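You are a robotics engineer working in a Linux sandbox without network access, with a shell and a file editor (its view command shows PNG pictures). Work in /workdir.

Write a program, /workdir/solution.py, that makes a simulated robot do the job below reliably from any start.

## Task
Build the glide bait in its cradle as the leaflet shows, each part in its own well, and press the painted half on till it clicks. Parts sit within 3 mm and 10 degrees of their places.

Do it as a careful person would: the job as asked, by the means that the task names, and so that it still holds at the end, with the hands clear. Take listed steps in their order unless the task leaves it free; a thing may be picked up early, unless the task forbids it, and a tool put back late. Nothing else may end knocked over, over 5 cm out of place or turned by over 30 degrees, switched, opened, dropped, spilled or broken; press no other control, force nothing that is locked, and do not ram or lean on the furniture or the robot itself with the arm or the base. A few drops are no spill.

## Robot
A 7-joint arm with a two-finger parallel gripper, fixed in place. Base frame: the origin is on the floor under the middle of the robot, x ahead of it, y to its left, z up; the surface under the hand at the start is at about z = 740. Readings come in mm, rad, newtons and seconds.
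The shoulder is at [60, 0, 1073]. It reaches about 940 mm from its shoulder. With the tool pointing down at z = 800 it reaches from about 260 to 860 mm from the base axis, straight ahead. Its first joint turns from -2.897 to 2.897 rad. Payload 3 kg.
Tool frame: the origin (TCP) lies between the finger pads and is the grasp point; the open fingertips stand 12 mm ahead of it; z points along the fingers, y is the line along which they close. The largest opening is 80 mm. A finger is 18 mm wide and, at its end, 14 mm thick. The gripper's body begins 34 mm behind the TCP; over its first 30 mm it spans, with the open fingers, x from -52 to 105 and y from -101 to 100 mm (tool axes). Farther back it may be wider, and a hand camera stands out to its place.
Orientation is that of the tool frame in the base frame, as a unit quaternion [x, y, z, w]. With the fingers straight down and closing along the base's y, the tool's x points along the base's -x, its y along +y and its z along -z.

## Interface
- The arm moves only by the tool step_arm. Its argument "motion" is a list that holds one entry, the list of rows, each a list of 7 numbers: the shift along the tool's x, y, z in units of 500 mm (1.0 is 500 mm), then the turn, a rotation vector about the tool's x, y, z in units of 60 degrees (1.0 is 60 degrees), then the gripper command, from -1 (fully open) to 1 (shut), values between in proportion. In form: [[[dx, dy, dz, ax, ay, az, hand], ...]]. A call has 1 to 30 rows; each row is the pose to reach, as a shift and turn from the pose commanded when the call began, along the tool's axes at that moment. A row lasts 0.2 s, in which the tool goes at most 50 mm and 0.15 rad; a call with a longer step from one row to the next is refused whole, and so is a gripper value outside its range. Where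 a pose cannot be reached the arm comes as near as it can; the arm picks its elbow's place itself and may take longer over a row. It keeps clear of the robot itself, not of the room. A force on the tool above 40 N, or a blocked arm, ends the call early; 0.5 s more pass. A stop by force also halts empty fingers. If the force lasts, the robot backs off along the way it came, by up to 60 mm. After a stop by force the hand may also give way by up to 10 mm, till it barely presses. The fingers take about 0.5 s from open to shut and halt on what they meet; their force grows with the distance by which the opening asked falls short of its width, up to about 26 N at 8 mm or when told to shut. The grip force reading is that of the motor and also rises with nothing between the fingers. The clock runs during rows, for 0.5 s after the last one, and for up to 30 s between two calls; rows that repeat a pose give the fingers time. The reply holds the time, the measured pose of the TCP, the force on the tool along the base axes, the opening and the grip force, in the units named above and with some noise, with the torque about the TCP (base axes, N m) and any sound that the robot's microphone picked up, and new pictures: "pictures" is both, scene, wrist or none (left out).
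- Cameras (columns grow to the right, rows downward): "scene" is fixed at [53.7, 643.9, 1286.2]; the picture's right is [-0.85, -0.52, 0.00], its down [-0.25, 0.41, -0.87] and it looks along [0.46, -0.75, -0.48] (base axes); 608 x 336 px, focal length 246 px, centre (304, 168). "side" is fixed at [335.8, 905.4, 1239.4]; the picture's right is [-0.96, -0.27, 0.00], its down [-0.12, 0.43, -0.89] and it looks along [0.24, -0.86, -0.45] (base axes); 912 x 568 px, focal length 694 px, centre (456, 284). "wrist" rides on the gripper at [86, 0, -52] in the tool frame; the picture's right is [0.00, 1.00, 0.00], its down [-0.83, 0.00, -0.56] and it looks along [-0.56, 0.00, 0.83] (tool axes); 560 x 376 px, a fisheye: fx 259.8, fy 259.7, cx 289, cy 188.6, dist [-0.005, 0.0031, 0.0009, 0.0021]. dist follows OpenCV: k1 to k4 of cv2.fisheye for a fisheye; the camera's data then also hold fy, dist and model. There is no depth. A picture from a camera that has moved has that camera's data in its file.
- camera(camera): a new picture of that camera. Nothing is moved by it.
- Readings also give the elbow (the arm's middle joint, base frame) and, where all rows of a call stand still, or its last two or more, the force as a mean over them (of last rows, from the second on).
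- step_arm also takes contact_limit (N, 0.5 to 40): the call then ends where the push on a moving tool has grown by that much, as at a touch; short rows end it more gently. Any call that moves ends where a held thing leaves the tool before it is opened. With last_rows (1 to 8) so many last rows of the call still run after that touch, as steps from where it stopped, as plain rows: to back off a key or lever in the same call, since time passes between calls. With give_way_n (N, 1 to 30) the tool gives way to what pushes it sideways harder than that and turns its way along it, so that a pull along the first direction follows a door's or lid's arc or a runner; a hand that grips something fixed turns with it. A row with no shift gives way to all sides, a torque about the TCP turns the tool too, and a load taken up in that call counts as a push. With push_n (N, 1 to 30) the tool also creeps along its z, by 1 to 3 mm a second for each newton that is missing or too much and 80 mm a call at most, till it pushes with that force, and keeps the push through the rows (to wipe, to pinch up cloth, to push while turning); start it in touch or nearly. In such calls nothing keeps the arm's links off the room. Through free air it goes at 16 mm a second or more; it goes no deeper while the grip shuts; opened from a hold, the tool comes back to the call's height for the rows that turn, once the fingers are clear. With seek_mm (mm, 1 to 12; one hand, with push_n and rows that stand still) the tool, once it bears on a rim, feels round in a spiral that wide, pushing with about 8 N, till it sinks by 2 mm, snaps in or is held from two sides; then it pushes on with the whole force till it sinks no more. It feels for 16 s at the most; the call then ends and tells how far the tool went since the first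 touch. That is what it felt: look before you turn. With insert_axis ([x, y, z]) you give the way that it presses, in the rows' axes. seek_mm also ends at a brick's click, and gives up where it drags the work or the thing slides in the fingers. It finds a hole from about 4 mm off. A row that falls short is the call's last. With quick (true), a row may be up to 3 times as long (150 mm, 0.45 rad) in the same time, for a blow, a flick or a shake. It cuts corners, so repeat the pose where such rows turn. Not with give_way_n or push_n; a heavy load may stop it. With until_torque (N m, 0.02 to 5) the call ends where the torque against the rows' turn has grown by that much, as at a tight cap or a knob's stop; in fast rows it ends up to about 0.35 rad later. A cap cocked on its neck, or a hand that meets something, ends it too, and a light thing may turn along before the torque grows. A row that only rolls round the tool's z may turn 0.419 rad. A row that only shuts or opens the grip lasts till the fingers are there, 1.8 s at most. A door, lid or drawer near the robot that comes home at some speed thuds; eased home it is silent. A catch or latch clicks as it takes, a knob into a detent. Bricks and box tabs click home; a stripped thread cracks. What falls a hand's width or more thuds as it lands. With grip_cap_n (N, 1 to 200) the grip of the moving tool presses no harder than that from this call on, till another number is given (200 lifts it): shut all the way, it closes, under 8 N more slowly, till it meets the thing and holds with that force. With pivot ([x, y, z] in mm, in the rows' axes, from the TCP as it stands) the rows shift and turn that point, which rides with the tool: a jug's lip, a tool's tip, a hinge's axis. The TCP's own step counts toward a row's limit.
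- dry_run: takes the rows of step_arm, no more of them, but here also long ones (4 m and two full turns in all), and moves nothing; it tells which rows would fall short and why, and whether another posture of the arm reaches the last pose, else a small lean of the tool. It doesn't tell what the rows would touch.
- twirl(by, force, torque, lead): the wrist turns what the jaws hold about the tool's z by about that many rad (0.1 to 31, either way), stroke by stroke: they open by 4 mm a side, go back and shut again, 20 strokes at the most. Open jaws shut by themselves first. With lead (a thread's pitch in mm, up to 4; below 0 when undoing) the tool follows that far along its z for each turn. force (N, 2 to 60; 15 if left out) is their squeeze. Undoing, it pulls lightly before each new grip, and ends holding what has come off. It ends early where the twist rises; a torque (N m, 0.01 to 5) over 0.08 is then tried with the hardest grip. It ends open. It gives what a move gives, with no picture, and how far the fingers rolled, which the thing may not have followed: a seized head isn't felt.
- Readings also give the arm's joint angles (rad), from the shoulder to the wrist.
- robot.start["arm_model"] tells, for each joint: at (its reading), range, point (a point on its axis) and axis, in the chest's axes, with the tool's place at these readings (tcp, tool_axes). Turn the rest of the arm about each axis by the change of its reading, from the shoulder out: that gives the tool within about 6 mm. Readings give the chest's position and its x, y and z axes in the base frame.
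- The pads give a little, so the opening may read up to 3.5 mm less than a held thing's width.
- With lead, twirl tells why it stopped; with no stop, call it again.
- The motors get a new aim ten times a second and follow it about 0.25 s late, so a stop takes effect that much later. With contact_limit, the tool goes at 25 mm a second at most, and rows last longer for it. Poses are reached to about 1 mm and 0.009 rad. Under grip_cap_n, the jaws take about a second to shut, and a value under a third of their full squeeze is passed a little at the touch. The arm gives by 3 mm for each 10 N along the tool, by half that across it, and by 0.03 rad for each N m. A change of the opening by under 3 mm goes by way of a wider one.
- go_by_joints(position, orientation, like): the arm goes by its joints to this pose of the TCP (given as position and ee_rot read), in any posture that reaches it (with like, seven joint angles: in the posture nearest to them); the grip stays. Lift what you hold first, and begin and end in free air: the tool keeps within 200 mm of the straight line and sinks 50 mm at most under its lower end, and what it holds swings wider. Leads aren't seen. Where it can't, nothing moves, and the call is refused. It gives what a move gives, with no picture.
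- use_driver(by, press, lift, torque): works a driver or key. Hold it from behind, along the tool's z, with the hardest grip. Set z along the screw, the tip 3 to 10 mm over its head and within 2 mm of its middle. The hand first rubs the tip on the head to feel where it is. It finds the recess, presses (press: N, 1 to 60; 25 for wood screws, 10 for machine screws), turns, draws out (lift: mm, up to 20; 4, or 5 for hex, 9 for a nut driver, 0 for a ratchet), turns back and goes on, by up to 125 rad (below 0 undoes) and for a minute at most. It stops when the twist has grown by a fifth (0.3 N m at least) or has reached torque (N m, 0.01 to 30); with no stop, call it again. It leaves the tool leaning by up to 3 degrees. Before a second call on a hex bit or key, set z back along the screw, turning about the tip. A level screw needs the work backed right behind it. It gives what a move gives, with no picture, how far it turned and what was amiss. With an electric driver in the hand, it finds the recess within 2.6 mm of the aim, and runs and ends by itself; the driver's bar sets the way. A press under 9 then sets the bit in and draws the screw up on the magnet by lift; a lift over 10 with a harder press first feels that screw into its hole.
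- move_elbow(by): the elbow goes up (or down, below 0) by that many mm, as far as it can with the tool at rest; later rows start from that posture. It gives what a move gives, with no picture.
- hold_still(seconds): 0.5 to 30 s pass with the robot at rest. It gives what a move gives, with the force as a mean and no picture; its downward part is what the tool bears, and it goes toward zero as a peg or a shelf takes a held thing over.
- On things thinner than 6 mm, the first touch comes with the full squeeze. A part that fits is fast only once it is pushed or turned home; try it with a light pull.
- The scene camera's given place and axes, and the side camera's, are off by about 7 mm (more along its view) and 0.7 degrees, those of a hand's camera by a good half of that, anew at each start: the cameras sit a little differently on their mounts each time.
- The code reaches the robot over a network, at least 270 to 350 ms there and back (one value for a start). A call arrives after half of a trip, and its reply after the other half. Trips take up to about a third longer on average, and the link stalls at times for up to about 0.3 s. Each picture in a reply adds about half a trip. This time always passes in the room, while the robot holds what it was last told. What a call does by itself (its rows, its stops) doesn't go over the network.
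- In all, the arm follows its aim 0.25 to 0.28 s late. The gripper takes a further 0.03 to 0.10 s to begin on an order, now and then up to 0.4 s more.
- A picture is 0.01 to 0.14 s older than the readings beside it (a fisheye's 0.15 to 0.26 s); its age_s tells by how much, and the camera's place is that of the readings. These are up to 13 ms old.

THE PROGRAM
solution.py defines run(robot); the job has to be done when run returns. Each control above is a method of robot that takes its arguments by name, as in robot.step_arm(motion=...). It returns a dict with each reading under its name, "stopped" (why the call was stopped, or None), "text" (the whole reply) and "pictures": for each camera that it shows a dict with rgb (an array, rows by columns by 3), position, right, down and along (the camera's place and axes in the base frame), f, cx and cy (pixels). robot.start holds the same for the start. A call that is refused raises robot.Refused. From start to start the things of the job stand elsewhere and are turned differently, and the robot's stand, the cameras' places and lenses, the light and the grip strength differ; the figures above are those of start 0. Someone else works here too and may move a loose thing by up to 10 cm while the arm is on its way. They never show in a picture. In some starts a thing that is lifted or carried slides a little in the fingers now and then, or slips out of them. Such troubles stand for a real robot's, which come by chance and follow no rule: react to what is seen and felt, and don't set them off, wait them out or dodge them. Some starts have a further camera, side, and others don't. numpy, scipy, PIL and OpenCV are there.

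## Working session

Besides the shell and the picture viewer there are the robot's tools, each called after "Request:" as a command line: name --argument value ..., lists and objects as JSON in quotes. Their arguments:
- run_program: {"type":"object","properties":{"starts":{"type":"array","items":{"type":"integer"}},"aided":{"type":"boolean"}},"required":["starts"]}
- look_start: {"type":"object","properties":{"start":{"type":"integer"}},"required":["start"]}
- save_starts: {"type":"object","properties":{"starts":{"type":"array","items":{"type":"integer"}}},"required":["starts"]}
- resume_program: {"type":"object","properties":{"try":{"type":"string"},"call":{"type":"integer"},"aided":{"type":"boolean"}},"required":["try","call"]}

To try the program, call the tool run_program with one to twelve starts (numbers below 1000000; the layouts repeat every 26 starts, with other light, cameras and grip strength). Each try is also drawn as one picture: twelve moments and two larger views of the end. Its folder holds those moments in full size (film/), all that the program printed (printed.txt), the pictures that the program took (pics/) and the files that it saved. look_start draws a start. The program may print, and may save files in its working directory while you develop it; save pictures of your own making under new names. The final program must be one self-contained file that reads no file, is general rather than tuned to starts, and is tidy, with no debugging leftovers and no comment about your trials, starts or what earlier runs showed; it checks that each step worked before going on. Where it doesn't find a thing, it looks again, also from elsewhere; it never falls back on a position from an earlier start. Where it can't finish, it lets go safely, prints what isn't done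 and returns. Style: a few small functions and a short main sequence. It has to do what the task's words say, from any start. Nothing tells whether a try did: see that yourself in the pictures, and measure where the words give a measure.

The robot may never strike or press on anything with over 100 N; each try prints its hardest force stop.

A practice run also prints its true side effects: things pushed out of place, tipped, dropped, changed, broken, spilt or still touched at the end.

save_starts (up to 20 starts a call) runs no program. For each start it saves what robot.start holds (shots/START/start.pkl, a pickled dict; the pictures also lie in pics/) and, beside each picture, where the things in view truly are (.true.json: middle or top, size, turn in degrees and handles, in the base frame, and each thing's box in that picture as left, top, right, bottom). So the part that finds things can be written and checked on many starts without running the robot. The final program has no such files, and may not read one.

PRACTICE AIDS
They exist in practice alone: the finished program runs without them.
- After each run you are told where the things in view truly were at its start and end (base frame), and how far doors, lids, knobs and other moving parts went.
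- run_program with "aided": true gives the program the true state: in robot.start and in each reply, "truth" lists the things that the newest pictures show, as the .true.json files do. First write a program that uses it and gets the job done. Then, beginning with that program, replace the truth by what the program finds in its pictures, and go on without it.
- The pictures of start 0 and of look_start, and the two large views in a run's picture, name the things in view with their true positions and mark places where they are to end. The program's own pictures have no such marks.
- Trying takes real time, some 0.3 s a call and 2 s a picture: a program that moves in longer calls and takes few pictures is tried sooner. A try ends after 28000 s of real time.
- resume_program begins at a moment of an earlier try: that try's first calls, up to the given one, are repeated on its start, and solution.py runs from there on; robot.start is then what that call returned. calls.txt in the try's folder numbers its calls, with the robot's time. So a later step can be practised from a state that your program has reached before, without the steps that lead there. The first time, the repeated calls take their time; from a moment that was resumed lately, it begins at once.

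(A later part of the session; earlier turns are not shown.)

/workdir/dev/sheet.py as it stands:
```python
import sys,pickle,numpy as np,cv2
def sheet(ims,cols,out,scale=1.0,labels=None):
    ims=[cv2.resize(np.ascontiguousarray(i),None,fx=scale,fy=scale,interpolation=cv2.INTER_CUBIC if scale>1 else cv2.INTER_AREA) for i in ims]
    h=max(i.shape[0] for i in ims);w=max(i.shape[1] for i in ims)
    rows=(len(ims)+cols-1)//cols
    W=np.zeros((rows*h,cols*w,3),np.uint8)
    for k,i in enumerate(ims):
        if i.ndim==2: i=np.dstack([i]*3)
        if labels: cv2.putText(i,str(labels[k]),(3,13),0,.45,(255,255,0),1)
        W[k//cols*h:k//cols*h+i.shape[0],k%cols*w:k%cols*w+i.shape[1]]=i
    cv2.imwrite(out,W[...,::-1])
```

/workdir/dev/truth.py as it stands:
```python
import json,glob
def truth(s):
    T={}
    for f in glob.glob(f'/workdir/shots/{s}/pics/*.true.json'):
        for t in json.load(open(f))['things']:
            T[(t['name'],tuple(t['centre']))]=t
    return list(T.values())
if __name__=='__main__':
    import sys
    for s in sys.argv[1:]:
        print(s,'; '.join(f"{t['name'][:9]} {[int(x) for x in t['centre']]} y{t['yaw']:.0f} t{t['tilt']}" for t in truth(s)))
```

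Request:
run_program --starts '[61,62,64,65,66,67,69,70,71,72,73,74]'

```text
start 61: the program ran to its end; ended at 1428 s after 423 calls; force stops 0; side effects: none; picture: runs/026_start61/film.png
truly, at the start (base frame, mm): lower bait half middle [468.0, 537.0, 765.0], turned -45.0 degrees; grey lead weight middle [762.0, 255.0, 749.0], turned -111.0 degrees; grey lead weight middle [750.0, 321.0, 758.0], turned 45.0 degrees; grey lead weight middle [759.0, 189.0, 749.0], turned -27.0 degrees; grey lead weight middle [660.0, 155.0, 749.0], turned 98.0 degrees; brass rattle middle [661.0, 456.0, 758.0], turned -142.0 degrees; brass rattle middle [670.0, 494.0, 758.0], turned 179.0 degrees; brass rattle middle [742.0, 421.0, 758.0], turned 131.0 degrees; blue dowel middle [647.0, 377.0, 758.0], turned 106.0 degrees; short hook hanger middle [631.0, 319.0, 754.0], turned -137.0 degrees; short hook hanger middle [705.0, 378.0, 754.0], turned 140.0 degrees; long line tie middle [601.0, 173.0, 749.0], turned 113.0 degrees; green back fin middle [331.0, 744.0, 754.0], turned -179.0 degrees; yellow back fin middle [221.0, 640.0, 754.0], turned -59.0 degrees; red belly fin middle [186.0, 711.0, 754.0], turned -168.0 degrees; orange tail fin middle [232.0, 835.0, 751.0], turned 122.0 degrees
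truly, at the end (base frame, mm): lower bait half middle [395.0, 465.0, 771.0], turned -45.0 degrees; grey lead weight middle [371.0, 469.0, 780.0], turned 0.0 degrees; grey lead weight middle [331.0, 514.0, 780.0], turned 147.0 degrees; grey lead weight middle [400.0, 441.0, 780.0], turned 28.0 degrees; grey lead weight middle [357.0, 483.0, 780.0], turned 165.0 degrees; brass rattle middle [399.0, 469.0, 780.0], turned -61.0 degrees; brass rattle middle [422.0, 435.0, 780.0], turned -82.0 degrees; brass rattle middle [357.0, 512.0, 780.0], turned 138.0 degrees; blue dowel middle [449.0, 406.0, 780.0], turned 149.0 degrees; short hook hanger middle [333.0, 487.0, 780.0], turned -46.0 degrees; short hook hanger middle [375.0, 445.0, 780.0], turned -46.0 degrees; long line tie middle [299.0, 558.0, 780.0], turned -46.0 degrees; green back fin middle [396.0, 512.0, 779.0], turned -46.0 degrees; yellow back fin middle [438.0, 461.0, 779.0], turned -46.0 degrees; red belly fin middle [424.0, 398.0, 779.0], turned -46.0 degrees; orange tail fin middle [488.0, 344.0, 766.0], turned -37.0 degrees
weight: stopped in row 8: the held thing left the tool; the commanded pose is now the measured one
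tail fin: stopped in row 6: the held thing left the tool; the commanded pose is now the measured one
Done: the glide bait is built and has clicked shut.
calls 423 pictures 218 cpu 445 wall 3030 sim 1427.9

start 62: the program ran to its end; ended at 1648 s after 295 calls; force stops 0; side effects: none; picture: runs/026_start62/film.png
truly, at the start (base frame, mm): lower bait half middle [661.0, 149.0, 765.0], turned -90.0 degrees; grey lead weight middle [608.0, -130.0, 758.0], turned -124.0 degrees; grey lead weight middle [801.0, 18.0, 749.0], turned -8.0 degrees; grey lead weight middle [725.0, -308.0, 749.0], turned -179.0 degrees; grey lead weight middle [538.0, -219.0, 758.0], turned 111.0 degrees; brass rattle middle [592.0, -286.0, 749.0], turned -142.0 degrees; brass rattle middle [558.0, -171.0, 758.0], turned -138.0 degrees; brass rattle middle [605.0, -213.0, 758.0], turned 28.0 degrees; blue dowel middle [728.0, -256.0, 749.0], turned 28.0 degrees; blue dowel middle [737.0, -219.0, 758.0], turned 63.0 degrees; short hook hanger middle [651.0, -48.0, 754.0], turned -33.0 degrees; short hook hanger middle [491.0, -169.0, 746.0], turned -82.0 degrees; long line tie middle [680.0, -104.0, 758.0], turned 71.0 degrees; green back fin middle [728.0, 423.0, 754.0], turned -18.0 degrees; yellow back fin middle [621.0, 351.0, 754.0], turned 135.0 degrees; red belly fin middle [526.0, 347.0, 754.0], turned 33.0 degrees
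truly, at the end (base frame, mm): lower bait half middle [559.0, 150.0, 771.0], turned -90.0 degrees; grey lead weight middle [547.0, 230.0, 780.0], turned -81.0 degrees; grey lead weight middle [545.0, 190.0, 780.0], turned 55.0 degrees; grey lead weight middle [725.0, -308.0, 749.0], turned -179.0 degrees; grey lead weight middle [545.0, 170.0, 780.0], turned 170.0 degrees; brass rattle middle [592.0, -286.0, 749.0], turned -142.0 degrees; brass rattle middle [558.0, -171.0, 758.0], turned -138.0 degrees; brass rattle middle [605.0, -213.0, 758.0], turned 28.0 degrees; blue dowel middle [728.0, -256.0, 749.0], turned 28.0 degrees; blue dowel middle [737.0, -219.0, 758.0], turned 63.0 degrees; short hook hanger middle [651.0, -48.0, 754.0], turned -33.0 degrees; short hook hanger middle [491.0, -169.0, 746.0], turned -82.0 degrees; long line tie middle [680.0, -104.0, 758.0], turned 71.0 degrees; green back fin middle [728.0, 423.0, 754.0], turned -18.0 degrees; yellow back fin middle [621.0, 351.0, 754.0], turned 135.0 degrees; red belly fin middle [526.0, 347.0, 754.0], turned 33.0 degrees
weight: it is not where it was
weight: it is not where it was
weight: it is not where it was
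weight: it is not where it was
weight: it is not where it was
weight: it is not where it was
weight: it is not where it was
weight: it is not where it was
weight: it is not where it was
weight: it is not where it was
a weight is not in its well; trying once more
weight: it is not where it was
weight: it is not where it was
weight: it is not where it was
weight: it is not where it was
weight: it is not where it was
weight: it is not where it was
weight: it is not where it was
weight: it is not where it was
weight: it is not where it was
weight: it is not where it was
Not done: a weight is not in its well
calls 295 pictures 197 cpu 798 wall 3626 sim 1647.5

start 64: the program ran to its end; ended at 6743 s after 907 calls; force stops 0; side effects: none; picture: runs/026_start64/film.png
truly, at the start (base frame, mm): lower bait half middle [503.0, 502.0, 765.0], turned -45.0 degrees; grey lead weight middle [692.0, 182.0, 758.0], turned -44.0 degrees; grey lead weight middle [775.0, 443.0, 749.0], turned 125.0 degrees; grey lead weight middle [597.0, 283.0, 758.0], turned -110.0 degrees; grey lead weight middle [627.0, 375.0, 758.0], turned -146.0 degrees; brass rattle middle [798.0, 353.0, 758.0], turned 137.0 degrees; brass rattle middle [733.0, 198.0, 749.0], turned -105.0 degrees; brass rattle middle [694.0, 141.0, 746.0], turned -135.0 degrees; blue dowel middle [819.0, 199.0, 749.0], turned -137.0 degrees; blue dowel middle [589.0, 172.0, 749.0], turned 49.0 degrees; short hook hanger middle [700.0, 267.0, 754.0], turned -89.0 degrees; short hook hanger middle [760.0, 232.0, 750.0], turned 77.0 degrees; long line tie middle [730.0, 302.0, 758.0], turned -28.0 degrees; green back fin middle [236.0, 588.0, 754.0], turned 125.0 degrees; yellow back fin middle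 [161.0, 796.0, 745.0], turned -27.0 degrees; red belly fin middle [252.0, 726.0, 754.0], turned 18.0 degrees
truly, at the end (base frame, mm): lower bait half middle [431.0, 429.0, 771.0], turned -45.0 degrees; grey lead weight middle [407.0, 433.0, 780.0], turned 14.0 degrees; grey lead weight middle [813.0, 454.0, 749.0], turned -25.0 degrees; grey lead weight middle [393.0, 447.0, 780.0], turned -84.0 degrees; grey lead weight middle [365.0, 477.0, 780.0], turned -119.0 degrees; brass rattle middle [798.0, 353.0, 758.0], turned 137.0 degrees; brass rattle middle [733.0, 198.0, 749.0], turned -105.0 degrees; brass rattle middle [694.0, 141.0, 746.0], turned -135.0 degrees; blue dowel middle [819.0, 199.0, 749.0], turned -137.0 degrees; blue dowel middle [589.0, 172.0, 749.0], turned 49.0 degrees; short hook hanger middle [700.0, 267.0, 754.0], turned -89.0 degrees; short hook hanger middle [760.0, 232.0, 750.0], turned 77.0 degrees; long line tie middle [730.0, 302.0, 758.0], turned -28.0 degrees; green back fin middle [236.0, 588.0, 754.0], turned 125.0 degrees; yellow back fin middle [161.0, 796.0, 745.0], turned -27.0 degrees; red belly fin middle [252.0, 726.0, 754.0], turned 18.0 degrees
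weight: the fingers did not close on it as planned
weight: the fingers have no room
weight: the fingers have no room
weight: the fingers have no room
weight: the fingers have no room
weight: the fingers have no room
weight: the fingers have no room
weight: the fingers did not close on it as planned
weight: the fingers have no room
e 1569, in fill_all
    fill(arm, bench, well)
    ~~~~^^^^^^^^^^^^^^^^^^
  File "solution.py", line 1552, in fill
    thing, views = find(arm, bench, well[0])
                   ~~~~^^^^^^^^^^^^^^^^^^^^^
  File "solution.py", line 1305, in find
    views = locate(arm, bench, thing)
  File "solution.py", line 1282, in locate
    views.append(look_from(arm, bench, tool))
                 ~~~~~~~~~^^^^^^^^^^^^^^^^^^
  File "solution.py", line 1181, in look_from
    travel(arm, bench, tool, rest=4, pictures="wrist", **options)
    ~~~~~~^^^^^^^^^^^^^^^^^^^^^^^^^^^^^^^^^^^^^^^^^^^^^^^^^^^^^^^
  File "solution.py", line 1173, in travel
    if arm.go(*route(bench, arm.aim, end, arm.reply["opening"], **carried), step=step, rest=rest, pictures=pictures):
       ~~~~~~^^^^^^^^^^^^^^^^^^^^^^^^^^^^^^^^^^^^^^^^^^^^^^^^^^^^^^^^^^^^^^^^^^^^^^^^^^^^^^^^^^^^^^^^^^^^^^^^^^^^^^^
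  File "solution.py", line 679, in go
    arrived = self.move(*poses, rest=rest, **options)
  File "solution.py", line 674, in move
    return self.send(steps, pictures=pictures, **options)
           ~~~~~~~~~^^^^^^^^^^^^^^^^^^^^^^^^^^^^^^^^^^^^^
  File "solution.py", line 655, in send
    self.reply = self.robot.step_arm(motion=[rows.tolist()], **options)
                 ~~~~~~~~~~~~~~~~~~~^^^^^^^^^^^^^^^^^^^^^^^^^^^^^^^^^^^
  File "solution.py", line 1740, in call
    if _tm.time() - s.t0 > _WALL: raise RuntimeError('wall cap')
                                  ^^^^^^^^^^^^^^^^^^^^^^^^^^^^^^
RuntimeError: wall cap

calls 907 pictures 773 cpu 7895 wall 14046 sim 6743.0

start 65: the program ran to its end; ended at 4180 s after 684 calls; force stops 0; side effects: none; picture: runs/026_start65/film.png
truly, at the start (base frame, mm): lower bait half middle [661.0, -1.0, 765.0], turned -90.0 degrees; grey lead weight middle [617.0, -449.0, 749.0], turned -18.0 degrees; grey lead weight middle [600.0, -232.0, 758.0], turned 11.0 degrees; grey lead weight middle [774.0, -177.0, 758.0], turned -44.0 degrees; grey lead weight middle [727.0, -419.0, 749.0], turned -2.0 degrees; brass rattle middle [723.0, -456.0, 749.0], turned 99.0 degrees; brass rattle middle [515.0, -363.0, 758.0], turned -85.0 degrees; brass rattle middle [638.0, -393.0, 749.0], turned -177.0 degrees; blue dowel middle [693.0, -176.0, 758.0], turned 125.0 degrees; blue dowel middle [683.0, -436.0, 749.0], turned 63.0 degrees; short hook hanger middle [536.0, -209.0, 754.0], turned -51.0 degrees; short hook hanger middle [498.0, -215.0, 749.0], turned 8.0 degrees; long line tie middle [493.0, -328.0, 751.0], turned -2.0 degrees; green back fin middle [697.0, 175.0, 754.0], turned -173.0 degrees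; yellow back fin middle [545.0, 215.0, 754.0], turned 8.0 degrees; red belly fin middle [683.0, 234.0, 754.0], turned 180.0 degrees
truly, at the end (base frame, mm): lower bait half middle [558.0, 0.0, 771.0], turned -90.0 degrees; grey lead weight middle [546.0, -20.0, 780.0], turned 55.0 degrees; grey lead weight middle [546.0, 80.0, 780.0], turned 73.0 degrees; grey lead weight middle [544.0, 40.0, 780.0], turned 39.0 degrees; grey lead weight middle [544.0, 20.0, 780.0], turned 109.0 degrees; brass rattle middle [564.0, 60.0, 780.0], turned 75.0 degrees; brass rattle middle [558.0, -40.0, 780.0], turned 46.0 degrees; brass rattle middle [564.0, 0.0, 780.0], turned -155.0 degrees; blue dowel middle [556.0, -80.0, 780.0], turned 165.0 degrees; blue dowel middle [558.0, 98.0, 780.0], turned 164.0 degrees; short hook hanger middle [529.0, 60.0, 780.0], turned -89.0 degrees; short hook hanger middle [530.0, 0.0, 780.0], turned -90.0 degrees; long line tie middle [554.0, 134.0, 780.0], turned -90.0 degrees; green back fin middle [592.0, 33.0, 779.0], turned -90.0 degrees; yellow back fin middle [586.0, -33.0, 779.0], turned -90.0 degrees; red belly fin middle [532.0, -68.0, 779.0], turned -90.0 degrees
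the cradle is not to be seen; trying once more
rattle: it is not where it was
rattle: it is not where it was
rattle: it is not where it was
rattle: it is not where it was
rattle: it is not where it was
rattle: it is not where it was
rattle: it is not where it was
no tie is to be found; trying once more
Done: the glide bait is built and has clicked shut.
calls 684 pictures 455 cpu 5453 wall 10243 sim 4179.7

start 66: the program ran to its end; ended at 1349 s after 384 calls; force stops 0; side effects: none; picture: runs/026_start66/film.png
truly, at the start (base frame, mm): lower bait half middle [661.0, 99.0, 765.0], turned -90.0 degrees; grey lead weight middle [546.0, -299.0, 749.0], turned 32.0 degrees; grey lead weight middle [724.0, -102.0, 758.0], turned 173.0 degrees; grey lead weight middle [647.0, -238.0, 758.0], turned 9.0 degrees; grey lead weight middle [601.0, -185.0, 758.0], turned -139.0 degrees; brass rattle middle [642.0, -95.0, 758.0], turned -53.0 degrees; brass rattle middle [646.0, -288.0, 746.0], turned -176.0 degrees; brass rattle middle [513.0, -87.0, 758.0], turned 135.0 degrees; blue dowel middle [548.0, -94.0, 758.0], turned 4.0 degrees; blue dowel middle [766.0, -347.0, 749.0], turned -12.0 degrees; short hook hanger middle [786.0, -128.0, 754.0], turned 130.0 degrees; short hook hanger middle [495.0, -212.0, 749.0], turned 161.0 degrees; long line tie middle [636.0, -372.0, 749.0], turned 120.0 degrees; green back fin middle [676.0, 308.0, 754.0], turned -29.0 degrees; yellow back fin middle [525.0, 312.0, 754.0], turned 29.0 degrees; red belly fin middle [734.0, 449.0, 754.0], turned 70.0 degrees
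truly, at the end (base frame, mm): lower bait half middle [558.0, 99.0, 771.0], turned -90.0 degrees; grey lead weight middle [545.0, 79.0, 780.0], turned 103.0 degrees; grey lead weight middle [544.0, 119.0, 780.0], turned -106.0 degrees; grey lead weight middle [544.0, 139.0, 780.0], turned 69.0 degrees; grey lead weight middle [545.0, 179.0, 780.0], turned -75.0 degrees; brass rattle middle [564.0, 99.0, 780.0], turned 11.0 degrees; brass rattle middle [563.0, 159.0, 780.0], turned -135.0 degrees; brass rattle middle [557.0, 59.0, 780.0], turned -167.0 degrees; blue dowel middle [555.0, 19.0, 780.0], turned 45.0 degrees; blue dowel middle [558.0, 197.0, 780.0], turned 49.0 degrees; short hook hanger middle [529.0, 99.0, 780.0], turned -90.0 degrees; short hook hanger middle [529.0, 159.0, 780.0], turned -90.0 degrees; long line tie middle [555.0, 233.0, 780.0], turned -90.0 degrees; green back fin middle [592.0, 132.0, 779.0], turned -90.0 degrees; yellow back fin middle [586.0, 66.0, 779.0], turned -90.0 degrees; red belly fin middle [532.0, 32.0, 779.0], turned -90.0 degrees
Done: the glide bait is built and has clicked shut.
calls 384 pictures 193 cpu 402 wall 2739 sim 1348.8

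start 67: the program ran to its end; ended at 1163 s after 345 calls; force stops 0; side effects: none; picture: runs/026_start67/film.png
truly, at the start (base frame, mm): lower bait half middle [661.0, 199.0, 765.0], turned -90.0 degrees; grey lead weight middle [623.0, -231.0, 749.0], turned -154.0 degrees; grey lead weight middle [642.0, -77.0, 758.0], turned -41.0 degrees; grey lead weight middle [727.0, -131.0, 758.0], turned 145.0 degrees; grey lead weight middle [786.0, -143.0, 758.0], turned 103.0 degrees; brass rattle middle [614.0, -149.0, 758.0], turned 144.0 degrees; brass rattle middle [607.0, -111.0, 758.0], turned 114.0 degrees; brass rattle middle [628.0, -185.0, 749.0], turned -7.0 degrees; blue dowel middle [662.0, 22.0, 758.0], turned -110.0 degrees; blue dowel middle [578.0, -10.0, 758.0], turned -39.0 degrees; short hook hanger middle [525.0, -92.0, 754.0], turned 65.0 degrees; short hook hanger middle [630.0, -304.0, 749.0], turned 157.0 degrees; long line tie middle [767.0, 2.0, 758.0], turned 73.0 degrees; green back fin middle [521.0, 425.0, 754.0], turned 163.0 degrees; yellow back fin middle [588.0, 412.0, 754.0], turned -83.0 degrees; red belly fin middle [768.0, 381.0, 754.0], turned -101.0 degrees
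truly, at the end (base frame, mm): lower bait half middle [558.0, 200.0, 771.0], turned -90.0 degrees; grey lead weight middle [545.0, 181.0, 780.0], turned -56.0 degrees; grey lead weight middle [547.0, 281.0, 780.0], turned -10.0 degrees; grey lead weight middle [544.0, 241.0, 780.0], turned -165.0 degrees; grey lead weight middle [544.0, 221.0, 780.0], turned 177.0 degrees; brass rattle middle [557.0, 161.0, 780.0], turned -158.0 degrees; brass rattle middle [564.0, 201.0, 780.0], turned 174.0 degrees; brass rattle middle [565.0, 261.0, 780.0], turned -9.0 degrees; blue dowel middle [559.0, 299.0, 780.0], turned -76.0 degrees; blue dowel middle [555.0, 120.0, 780.0], turned -15.0 degrees; short hook hanger middle [530.0, 261.0, 780.0], turned -90.0 degrees; short hook hanger middle [530.0, 201.0, 780.0], turned -91.0 degrees; long line tie middle [556.0, 335.0, 780.0], turned -91.0 degrees; green back fin middle [592.0, 233.0, 779.0], turned -91.0 degrees; yellow back fin middle [586.0, 167.0, 779.0], turned -91.0 degrees; red belly fin middle [531.0, 133.0, 779.0], turned -90.0 degrees
Done: the glide bait is built and has clicked shut.
calls 345 pictures 167 cpu 264 wall 2070 sim 1163.1

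start 69: the program ran to its end; ended at 1193 s after 378 calls; force stops 0; side effects: none; picture: runs/026_start69/film.png
truly, at the start (base frame, mm): lower bait half middle [711.0, 99.0, 765.0], turned -90.0 degrees; grey lead weight middle [639.0, -87.0, 758.0], turned -71.0 degrees; grey lead weight middle [818.0, -163.0, 758.0], turned 59.0 degrees; grey lead weight middle [763.0, -132.0, 758.0], turned -142.0 degrees; grey lead weight middle [820.0, -99.0, 758.0], turned 162.0 degrees; brass rattle middle [539.0, -171.0, 749.0], turned 92.0 degrees; brass rattle middle [704.0, -185.0, 758.0], turned 151.0 degrees; brass rattle middle [538.0, -236.0, 746.0], turned -90.0 degrees; blue dowel middle [586.0, -125.0, 758.0], turned -34.0 degrees; blue dowel middle [706.0, -128.0, 758.0], turned 119.0 degrees; short hook hanger middle [641.0, -186.0, 758.0], turned 180.0 degrees; short hook hanger middle [755.0, -217.0, 754.0], turned 49.0 degrees; long line tie middle [791.0, -315.0, 749.0], turned -133.0 degrees; green back fin middle [689.0, 384.0, 758.0], turned -78.0 degrees; yellow back fin middle [626.0, 431.0, 754.0], turned -92.0 degrees; red belly fin middle [781.0, 336.0, 758.0], turned 104.0 degrees
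truly, at the end (base frame, mm): lower bait half middle [608.0, 99.0, 771.0], turned -90.0 degrees; grey lead weight middle [595.0, 80.0, 780.0], turned -71.0 degrees; grey lead weight middle [594.0, 119.0, 780.0], turned 162.0 degrees; grey lead weight middle [597.0, 179.0, 780.0], turned -105.0 degrees; grey lead weight middle [594.0, 139.0, 780.0], turned -111.0 degrees; brass rattle middle [615.0, 159.0, 780.0], turned 164.0 degrees; brass rattle middle [607.0, 59.0, 780.0], turned -135.0 degrees; brass rattle middle [614.0, 99.0, 780.0], turned 114.0 degrees; blue dowel middle [605.0, 19.0, 780.0], turned 15.0 degrees; blue dowel middle [608.0, 197.0, 780.0], turned 134.0 degrees; short hook hanger middle [580.0, 159.0, 780.0], turned -90.0 degrees; short hook hanger middle [579.0, 99.0, 780.0], turned -90.0 degrees; long line tie middle [606.0, 233.0, 780.0], turned -90.0 degrees; green back fin middle [642.0, 132.0, 779.0], turned -90.0 degrees; yellow back fin middle [636.0, 66.0, 779.0], turned -91.0 degrees; red belly fin middle [582.0, 32.0, 779.0], turned -90.0 degrees
tail fin: the arm fell short
Done: the glide bait is built and has clicked shut.
calls 378 pictures 174 cpu 244 wall 2095 sim 1192.6

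start 70: the program ran to its end; ended at 1430 s after 414 calls; force stops 0; side effects: none; picture: runs/026_start70/film.png
truly, at the start (base frame, mm): lower bait half middle [661.0, 49.0, 765.0], turned -90.0 degrees; grey lead weight middle [650.0, -270.0, 758.0], turned 16.0 degrees; grey lead weight middle [762.0, -218.0, 758.0], turned 7.0 degrees; grey lead weight middle [682.0, -246.0, 758.0], turned -120.0 degrees; grey lead weight middle [642.0, -363.0, 749.0], turned 93.0 degrees; brass rattle middle [597.0, -317.0, 758.0], turned -148.0 degrees; brass rattle middle [529.0, -202.0, 758.0], turned 117.0 degrees; brass rattle middle [773.0, -258.0, 758.0], turned 125.0 degrees; blue dowel middle [734.0, -409.0, 749.0], turned 8.0 degrees; short hook hanger middle [563.0, -143.0, 754.0], turned 133.0 degrees; short hook hanger middle [778.0, -142.0, 754.0], turned -112.0 degrees; long line tie middle [721.0, -363.0, 749.0], turned 125.0 degrees; green back fin middle [543.0, 340.0, 754.0], turned 142.0 degrees; yellow back fin middle [655.0, 482.0, 745.0], turned 81.0 degrees; red belly fin middle [748.0, 227.0, 754.0], turned 36.0 degrees; orange tail fin middle [509.0, 430.0, 745.0], turned -149.0 degrees
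truly, at the end (base frame, mm): lower bait half middle [559.0, 49.0, 771.0], turned -90.0 degrees; grey lead weight middle [546.0, 90.0, 780.0], turned 76.0 degrees; grey lead weight middle [546.0, 69.0, 780.0], turned 76.0 degrees; grey lead weight middle [547.0, 130.0, 780.0], turned -37.0 degrees; grey lead weight middle [546.0, 29.0, 780.0], turned 167.0 degrees; brass rattle middle [558.0, 9.0, 780.0], turned -73.0 degrees; brass rattle middle [565.0, 109.0, 780.0], turned -169.0 degrees; brass rattle middle [565.0, 49.0, 780.0], turned -169.0 degrees; blue dowel middle [734.0, -409.0, 749.0], turned 8.0 degrees; short hook hanger middle [563.0, -143.0, 754.0], turned 133.0 degrees; short hook hanger middle [778.0, -142.0, 754.0], turned -112.0 degrees; long line tie middle [721.0, -363.0, 749.0], turned 125.0 degrees; green back fin middle [543.0, 340.0, 754.0], turned 142.0 degrees; yellow back fin middle [655.0, 482.0, 745.0], turned 81.0 degrees; red belly fin middle [748.0, 227.0, 754.0], turned 36.0 degrees; orange tail fin middle [509.0, 430.0, 745.0], turned -149.0 degrees
weight: stopped in row 16: the held thing left the tool; the commanded pose is now the measured one
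rattle: stopped in row 14: the held thing left the tool; the commanded pose is now the measured one
dowel: it is not where it was
dowel: it is not where it was
dowel: it is not where it was
dowel: it is not where it was
dowel: it is not where it was
dowel: it is not where it was
dowel: it is not where it was
dowel: it is not where it was
dowel: it is not where it was
dowel: it is not where it was
a dowel is not in its well; trying once more
dowel: it is not where it was
dowel: it is not where it was
dowel: it is not where it was
dowel: it is not where it was
dowel: it is not where it was
dowel: it is not where it was
dowel: it is not where it was
dowel: it is not where it was
dowel: it is not where it was
dowel: it is not where it was
Not done: a dowel is not in its well
calls 414 pictures 258 cpu 407 wall 2796 sim 1430.2

start 71: the program ran to its end; ended at 1460 s after 460 calls; force stops 0; side effects: none; picture: runs/026_start71/film.png
truly, at the start (base frame, mm): lower bait half middle [661.0, -51.0, 765.0], turned -90.0 degrees; grey lead weight middle [489.0, -269.0, 746.0], turned 88.0 degrees; grey lead weight middle [495.0, -409.0, 746.0], turned -92.0 degrees; grey lead weight middle [717.0, -265.0, 758.0], turned -95.0 degrees; grey lead weight middle [649.0, -334.0, 758.0], turned -57.0 degrees; brass rattle middle [649.0, -446.0, 749.0], turned 18.0 degrees; brass rattle middle [775.0, -410.0, 758.0], turned 85.0 degrees; brass rattle middle [570.0, -363.0, 758.0], turned 152.0 degrees; blue dowel middle [731.0, -465.0, 749.0], turned 92.0 degrees; blue dowel middle [776.0, -300.0, 758.0], turned 29.0 degrees; short hook hanger middle [547.0, -310.0, 754.0], turned -19.0 degrees; short hook hanger middle [541.0, -439.0, 752.0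], turned 163.0 degrees; long line tie middle [578.0, -233.0, 758.0], turned 177.0 degrees; green back fin middle [757.0, 261.0, 754.0], turned -150.0 degrees; yellow back fin middle [632.0, 174.0, 758.0], turned -98.0 degrees; red belly fin middle [578.0, 216.0, 754.0], turned 96.0 degrees
truly, at the end (base frame, mm): lower bait half middle [558.0, -50.0, 771.0], turned -89.0 degrees; grey lead weight middle [544.0, -30.0, 780.0], turned 79.0 degrees; grey lead weight middle [546.0, -70.0, 780.0], turned -83.0 degrees; grey lead weight middle [545.0, 30.0, 780.0], turned -58.0 degrees; grey lead weight middle [544.0, -10.0, 780.0], turned 0.0 degrees; brass rattle middle [564.0, -50.0, 780.0], turned 105.0 degrees; brass rattle middle [563.0, 10.0, 780.0], turned 112.0 degrees; brass rattle middle [558.0, -90.0, 780.0], turned -131.0 degrees; blue dowel middle [557.0, 48.0, 780.0], turned -173.0 degrees; blue dowel middle [556.0, -130.0, 780.0], turned 106.0 degrees; short hook hanger middle [529.0, 10.0, 780.0], turned -89.0 degrees; short hook hanger middle [530.0, -50.0, 780.0], turned 91.0 degrees; long line tie middle [554.0, 85.0, 780.0], turned -90.0 degrees; green back fin middle [592.0, -16.0, 779.0], turned -89.0 degrees; yellow back fin middle [587.0, -83.0, 779.0], turned -90.0 degrees; red belly fin middle [533.0, -118.0, 779.0], turned -88.0 degrees
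weight: it is not where it was
dowel: stopped in row 1: the held thing left the tool; the commanded pose is now the measured one
Done: the glide bait is built and has clicked shut.
calls 460 pictures 236 cpu 316 wall 2635 sim 1459.5

start 72: the program ran to its end; ended at 1192 s after 371 calls; force stops 0; side effects: none; picture: runs/026_start72/film.png
truly, at the start (base frame, mm): lower bait half middle [661.0, 149.0, 765.0], turned -90.0 degrees; grey lead weight middle [590.0, -91.0, 758.0], turned -115.0 degrees; grey lead weight middle [650.0, -82.0, 758.0], turned 53.0 degrees; grey lead weight middle [584.0, -45.0, 758.0], turned 75.0 degrees; grey lead weight middle [520.0, -49.0, 758.0], turned 50.0 degrees; brass rattle middle [512.0, -138.0, 758.0], turned -145.0 degrees; brass rattle middle [557.0, -144.0, 758.0], turned -145.0 degrees; brass rattle middle [761.0, -292.0, 749.0], turned -78.0 degrees; blue dowel middle [612.0, 52.0, 758.0], turned -92.0 degrees; blue dowel middle [455.0, -67.0, 749.0], turned 135.0 degrees; short hook hanger middle [626.0, -300.0, 749.0], turned -58.0 degrees; short hook hanger middle [550.0, -203.0, 754.0], turned -60.0 degrees; long line tie middle [643.0, -241.0, 749.0], turned -172.0 degrees; green back fin middle [584.0, 587.0, 745.0], turned 27.0 degrees; yellow back fin middle [738.0, 548.0, 745.0], turned -33.0 degrees; red belly fin middle [766.0, 451.0, 754.0], turned 88.0 degrees
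truly, at the end (base frame, mm): lower bait half middle [558.0, 150.0, 771.0], turned -90.0 degrees; grey lead weight middle [544.0, 170.0, 780.0], turned -88.0 degrees; grey lead weight middle [546.0, 230.0, 780.0], turned 105.0 degrees; grey lead weight middle [544.0, 130.0, 780.0], turned 74.0 degrees; grey lead weight middle [544.0, 190.0, 780.0], turned 81.0 degrees; brass rattle middle [564.0, 150.0, 780.0], turned -89.0 degrees; brass rattle middle [564.0, 210.0, 780.0], turned -82.0 degrees; brass rattle middle [557.0, 110.0, 780.0], turned 38.0 degrees; blue dowel middle [555.0, 70.0, 780.0], turned 105.0 degrees; blue dowel middle [558.0, 248.0, 780.0], turned 164.0 degrees; short hook hanger middle [529.0, 150.0, 780.0], turned -90.0 degrees; short hook hanger middle [530.0, 210.0, 780.0], turned -89.0 degrees; long line tie middle [555.0, 284.0, 780.0], turned -90.0 degrees; green back fin middle [592.0, 183.0, 779.0], turned -90.0 degrees; yellow back fin middle [586.0, 117.0, 779.0], turned -91.0 degrees; red belly fin middle [531.0, 83.0, 779.0], turned -90.0 degrees
dowel: it slipped out of the fingers
Done: the glide bait is built and has clicked shut.
calls 371 pictures 177 cpu 254 wall 2138 sim 1191.5

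start 73: the program ran to its end; ended at 1875 s after 451 calls; force stops 0; side effects: none; picture: runs/026_start73/film.png
truly, at the start (base frame, mm): lower bait half middle [433.0, 573.0, 765.0], turned -45.0 degrees; grey lead weight middle [566.0, 235.0, 758.0], turned -167.0 degrees; grey lead weight middle [617.0, 516.0, 758.0], turned 166.0 degrees; grey lead weight middle [684.0, 320.0, 758.0], turned -147.0 degrees; grey lead weight middle [761.0, 277.0, 749.0], turned 74.0 degrees; brass rattle middle [661.0, 207.0, 749.0], turned 52.0 degrees; brass rattle middle [750.0, 412.0, 758.0], turned 148.0 degrees; brass rattle middle [598.0, 325.0, 758.0], turned -21.0 degrees; blue dowel middle [533.0, 380.0, 758.0], turned -24.0 degrees; blue dowel middle [714.0, 513.0, 749.0], turned -93.0 degrees; short hook hanger middle [676.0, 480.0, 754.0], turned -9.0 degrees; short hook hanger middle [651.0, 257.0, 749.0], turned -95.0 degrees; long line tie middle [682.0, 396.0, 758.0], turned -57.0 degrees; green back fin middle [258.0, 677.0, 754.0], turned -110.0 degrees; yellow back fin middle [136.0, 773.0, 754.0], turned 4.0 degrees; red belly fin middle [198.0, 626.0, 754.0], turned 150.0 degrees
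truly, at the end (base frame, mm): lower bait half middle [359.0, 501.0, 771.0], turned -46.0 degrees; grey lead weight middle [321.0, 520.0, 780.0], turned -122.0 degrees; grey lead weight middle [295.0, 550.0, 780.0], turned -161.0 degrees; grey lead weight middle [336.0, 506.0, 780.0], turned -68.0 degrees; grey lead weight middle [364.0, 478.0, 780.0], turned 143.0 degrees; brass rattle middle [322.0, 548.0, 780.0], turned 118.0 degrees; brass rattle middle [364.0, 505.0, 780.0], turned 149.0 degrees; brass rattle middle [386.0, 471.0, 780.0], turned 89.0 degrees; blue dowel middle [413.0, 441.0, 780.0], turned 59.0 degrees; blue dowel middle [291.0, 571.0, 780.0], turned 38.0 degrees; short hook hanger middle [297.0, 524.0, 780.0], turned -46.0 degrees; short hook hanger middle [339.0, 481.0, 780.0], turned -45.0 degrees; long line tie middle [263.0, 594.0, 780.0], turned -45.0 degrees; green back fin middle [360.0, 549.0, 779.0], turned -45.0 degrees; yellow back fin middle [402.0, 497.0, 779.0], turned -46.0 degrees; red belly fin middle [388.0, 435.0, 779.0], turned -45.0 degrees
tie: the fingers have no room
tie: stopped in row 21: the held thing left the tool; the commanded pose is now the measured one
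Done: the glide bait is built and has clicked shut.
calls 451 pictures 266 cpu 1111 wall 4547 sim 1875.2

start 74: the program ran to its end; ended at 2446 s after 656 calls; force stops 0; side effects: none; picture: runs/026_start74/film.png
truly, at the start (base frame, mm): lower bait half middle [661.0, 49.0, 765.0], turned -90.0 degrees; grey lead weight middle [775.0, -156.0, 758.0], turned 77.0 degrees; grey lead weight middle [683.0, -163.0, 758.0], turned -70.0 degrees; grey lead weight middle [731.0, -184.0, 758.0], turned -43.0 degrees; grey lead weight middle [787.0, -299.0, 758.0], turned -90.0 degrees; brass rattle middle [604.0, -379.0, 749.0], turned 55.0 degrees; brass rattle middle [574.0, -170.0, 758.0], turned -144.0 degrees; brass rattle middle [778.0, -331.0, 749.0], turned 85.0 degrees; blue dowel middle [720.0, -374.0, 749.0], turned -82.0 degrees; blue dowel middle [574.0, -294.0, 758.0], turned 58.0 degrees; short hook hanger middle [494.0, -237.0, 752.0], turned 90.0 degrees; short hook hanger middle [526.0, -403.0, 749.0], turned 11.0 degrees; long line tie middle [734.0, -319.0, 758.0], turned 92.0 degrees; green back fin middle [531.0, 329.0, 754.0], turned 89.0 degrees; yellow back fin middle [632.0, 294.0, 754.0], turned 151.0 degrees; red belly fin middle [510.0, 268.0, 750.0], turned -131.0 degrees
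truly, at the end (base frame, mm): lower bait half middle [557.0, 50.0, 771.0], turned -90.0 degrees; grey lead weight middle [544.0, 70.0, 780.0], turned 165.0 degrees; grey lead weight middle [544.0, 90.0, 780.0], turned 11.0 degrees; grey lead weight middle [546.0, 130.0, 780.0], turned 14.0 degrees; grey lead weight middle [544.0, 30.0, 780.0], turned -42.0 degrees; brass rattle middle [564.0, 110.0, 780.0], turned 163.0 degrees; brass rattle middle [564.0, 50.0, 780.0], turned -105.0 degrees; brass rattle middle [557.0, 10.0, 780.0], turned 161.0 degrees; blue dowel middle [558.0, 148.0, 780.0], turned -42.0 degrees; blue dowel middle [554.0, -29.0, 780.0], turned 117.0 degrees; short hook hanger middle [529.0, 110.0, 780.0], turned -90.0 degrees; long line tie middle [555.0, 184.0, 780.0], turned -90.0 degrees; green back fin middle [592.0, 83.0, 779.0], turned -90.0 degrees; yellow back fin middle [586.0, 17.0, 778.0], turned -91.0 degrees; red belly fin middle [531.0, -17.0, 779.0], turned -90.0 degrees; orange tail fin middle [552.0, -93.0, 780.0], turned -90.0 degrees
weight: stopped in row 20: the held thing left the tool; the commanded pose is now the measured one
rattle: stopped in row 20: the held thing left the tool; the commanded pose is now the measured one
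hanger: stopped in row 1: the held thing left the tool; the commanded pose is now the measured one
yellow fin: stopped in row 20: the held thing left the tool; the commanded pose is now the measured one
the painted half has not clicked home; trying once more
Not done: the painted half has not clicked home
calls 656 pictures 342 cpu 1158 wall 4930 sim 2445.8
```

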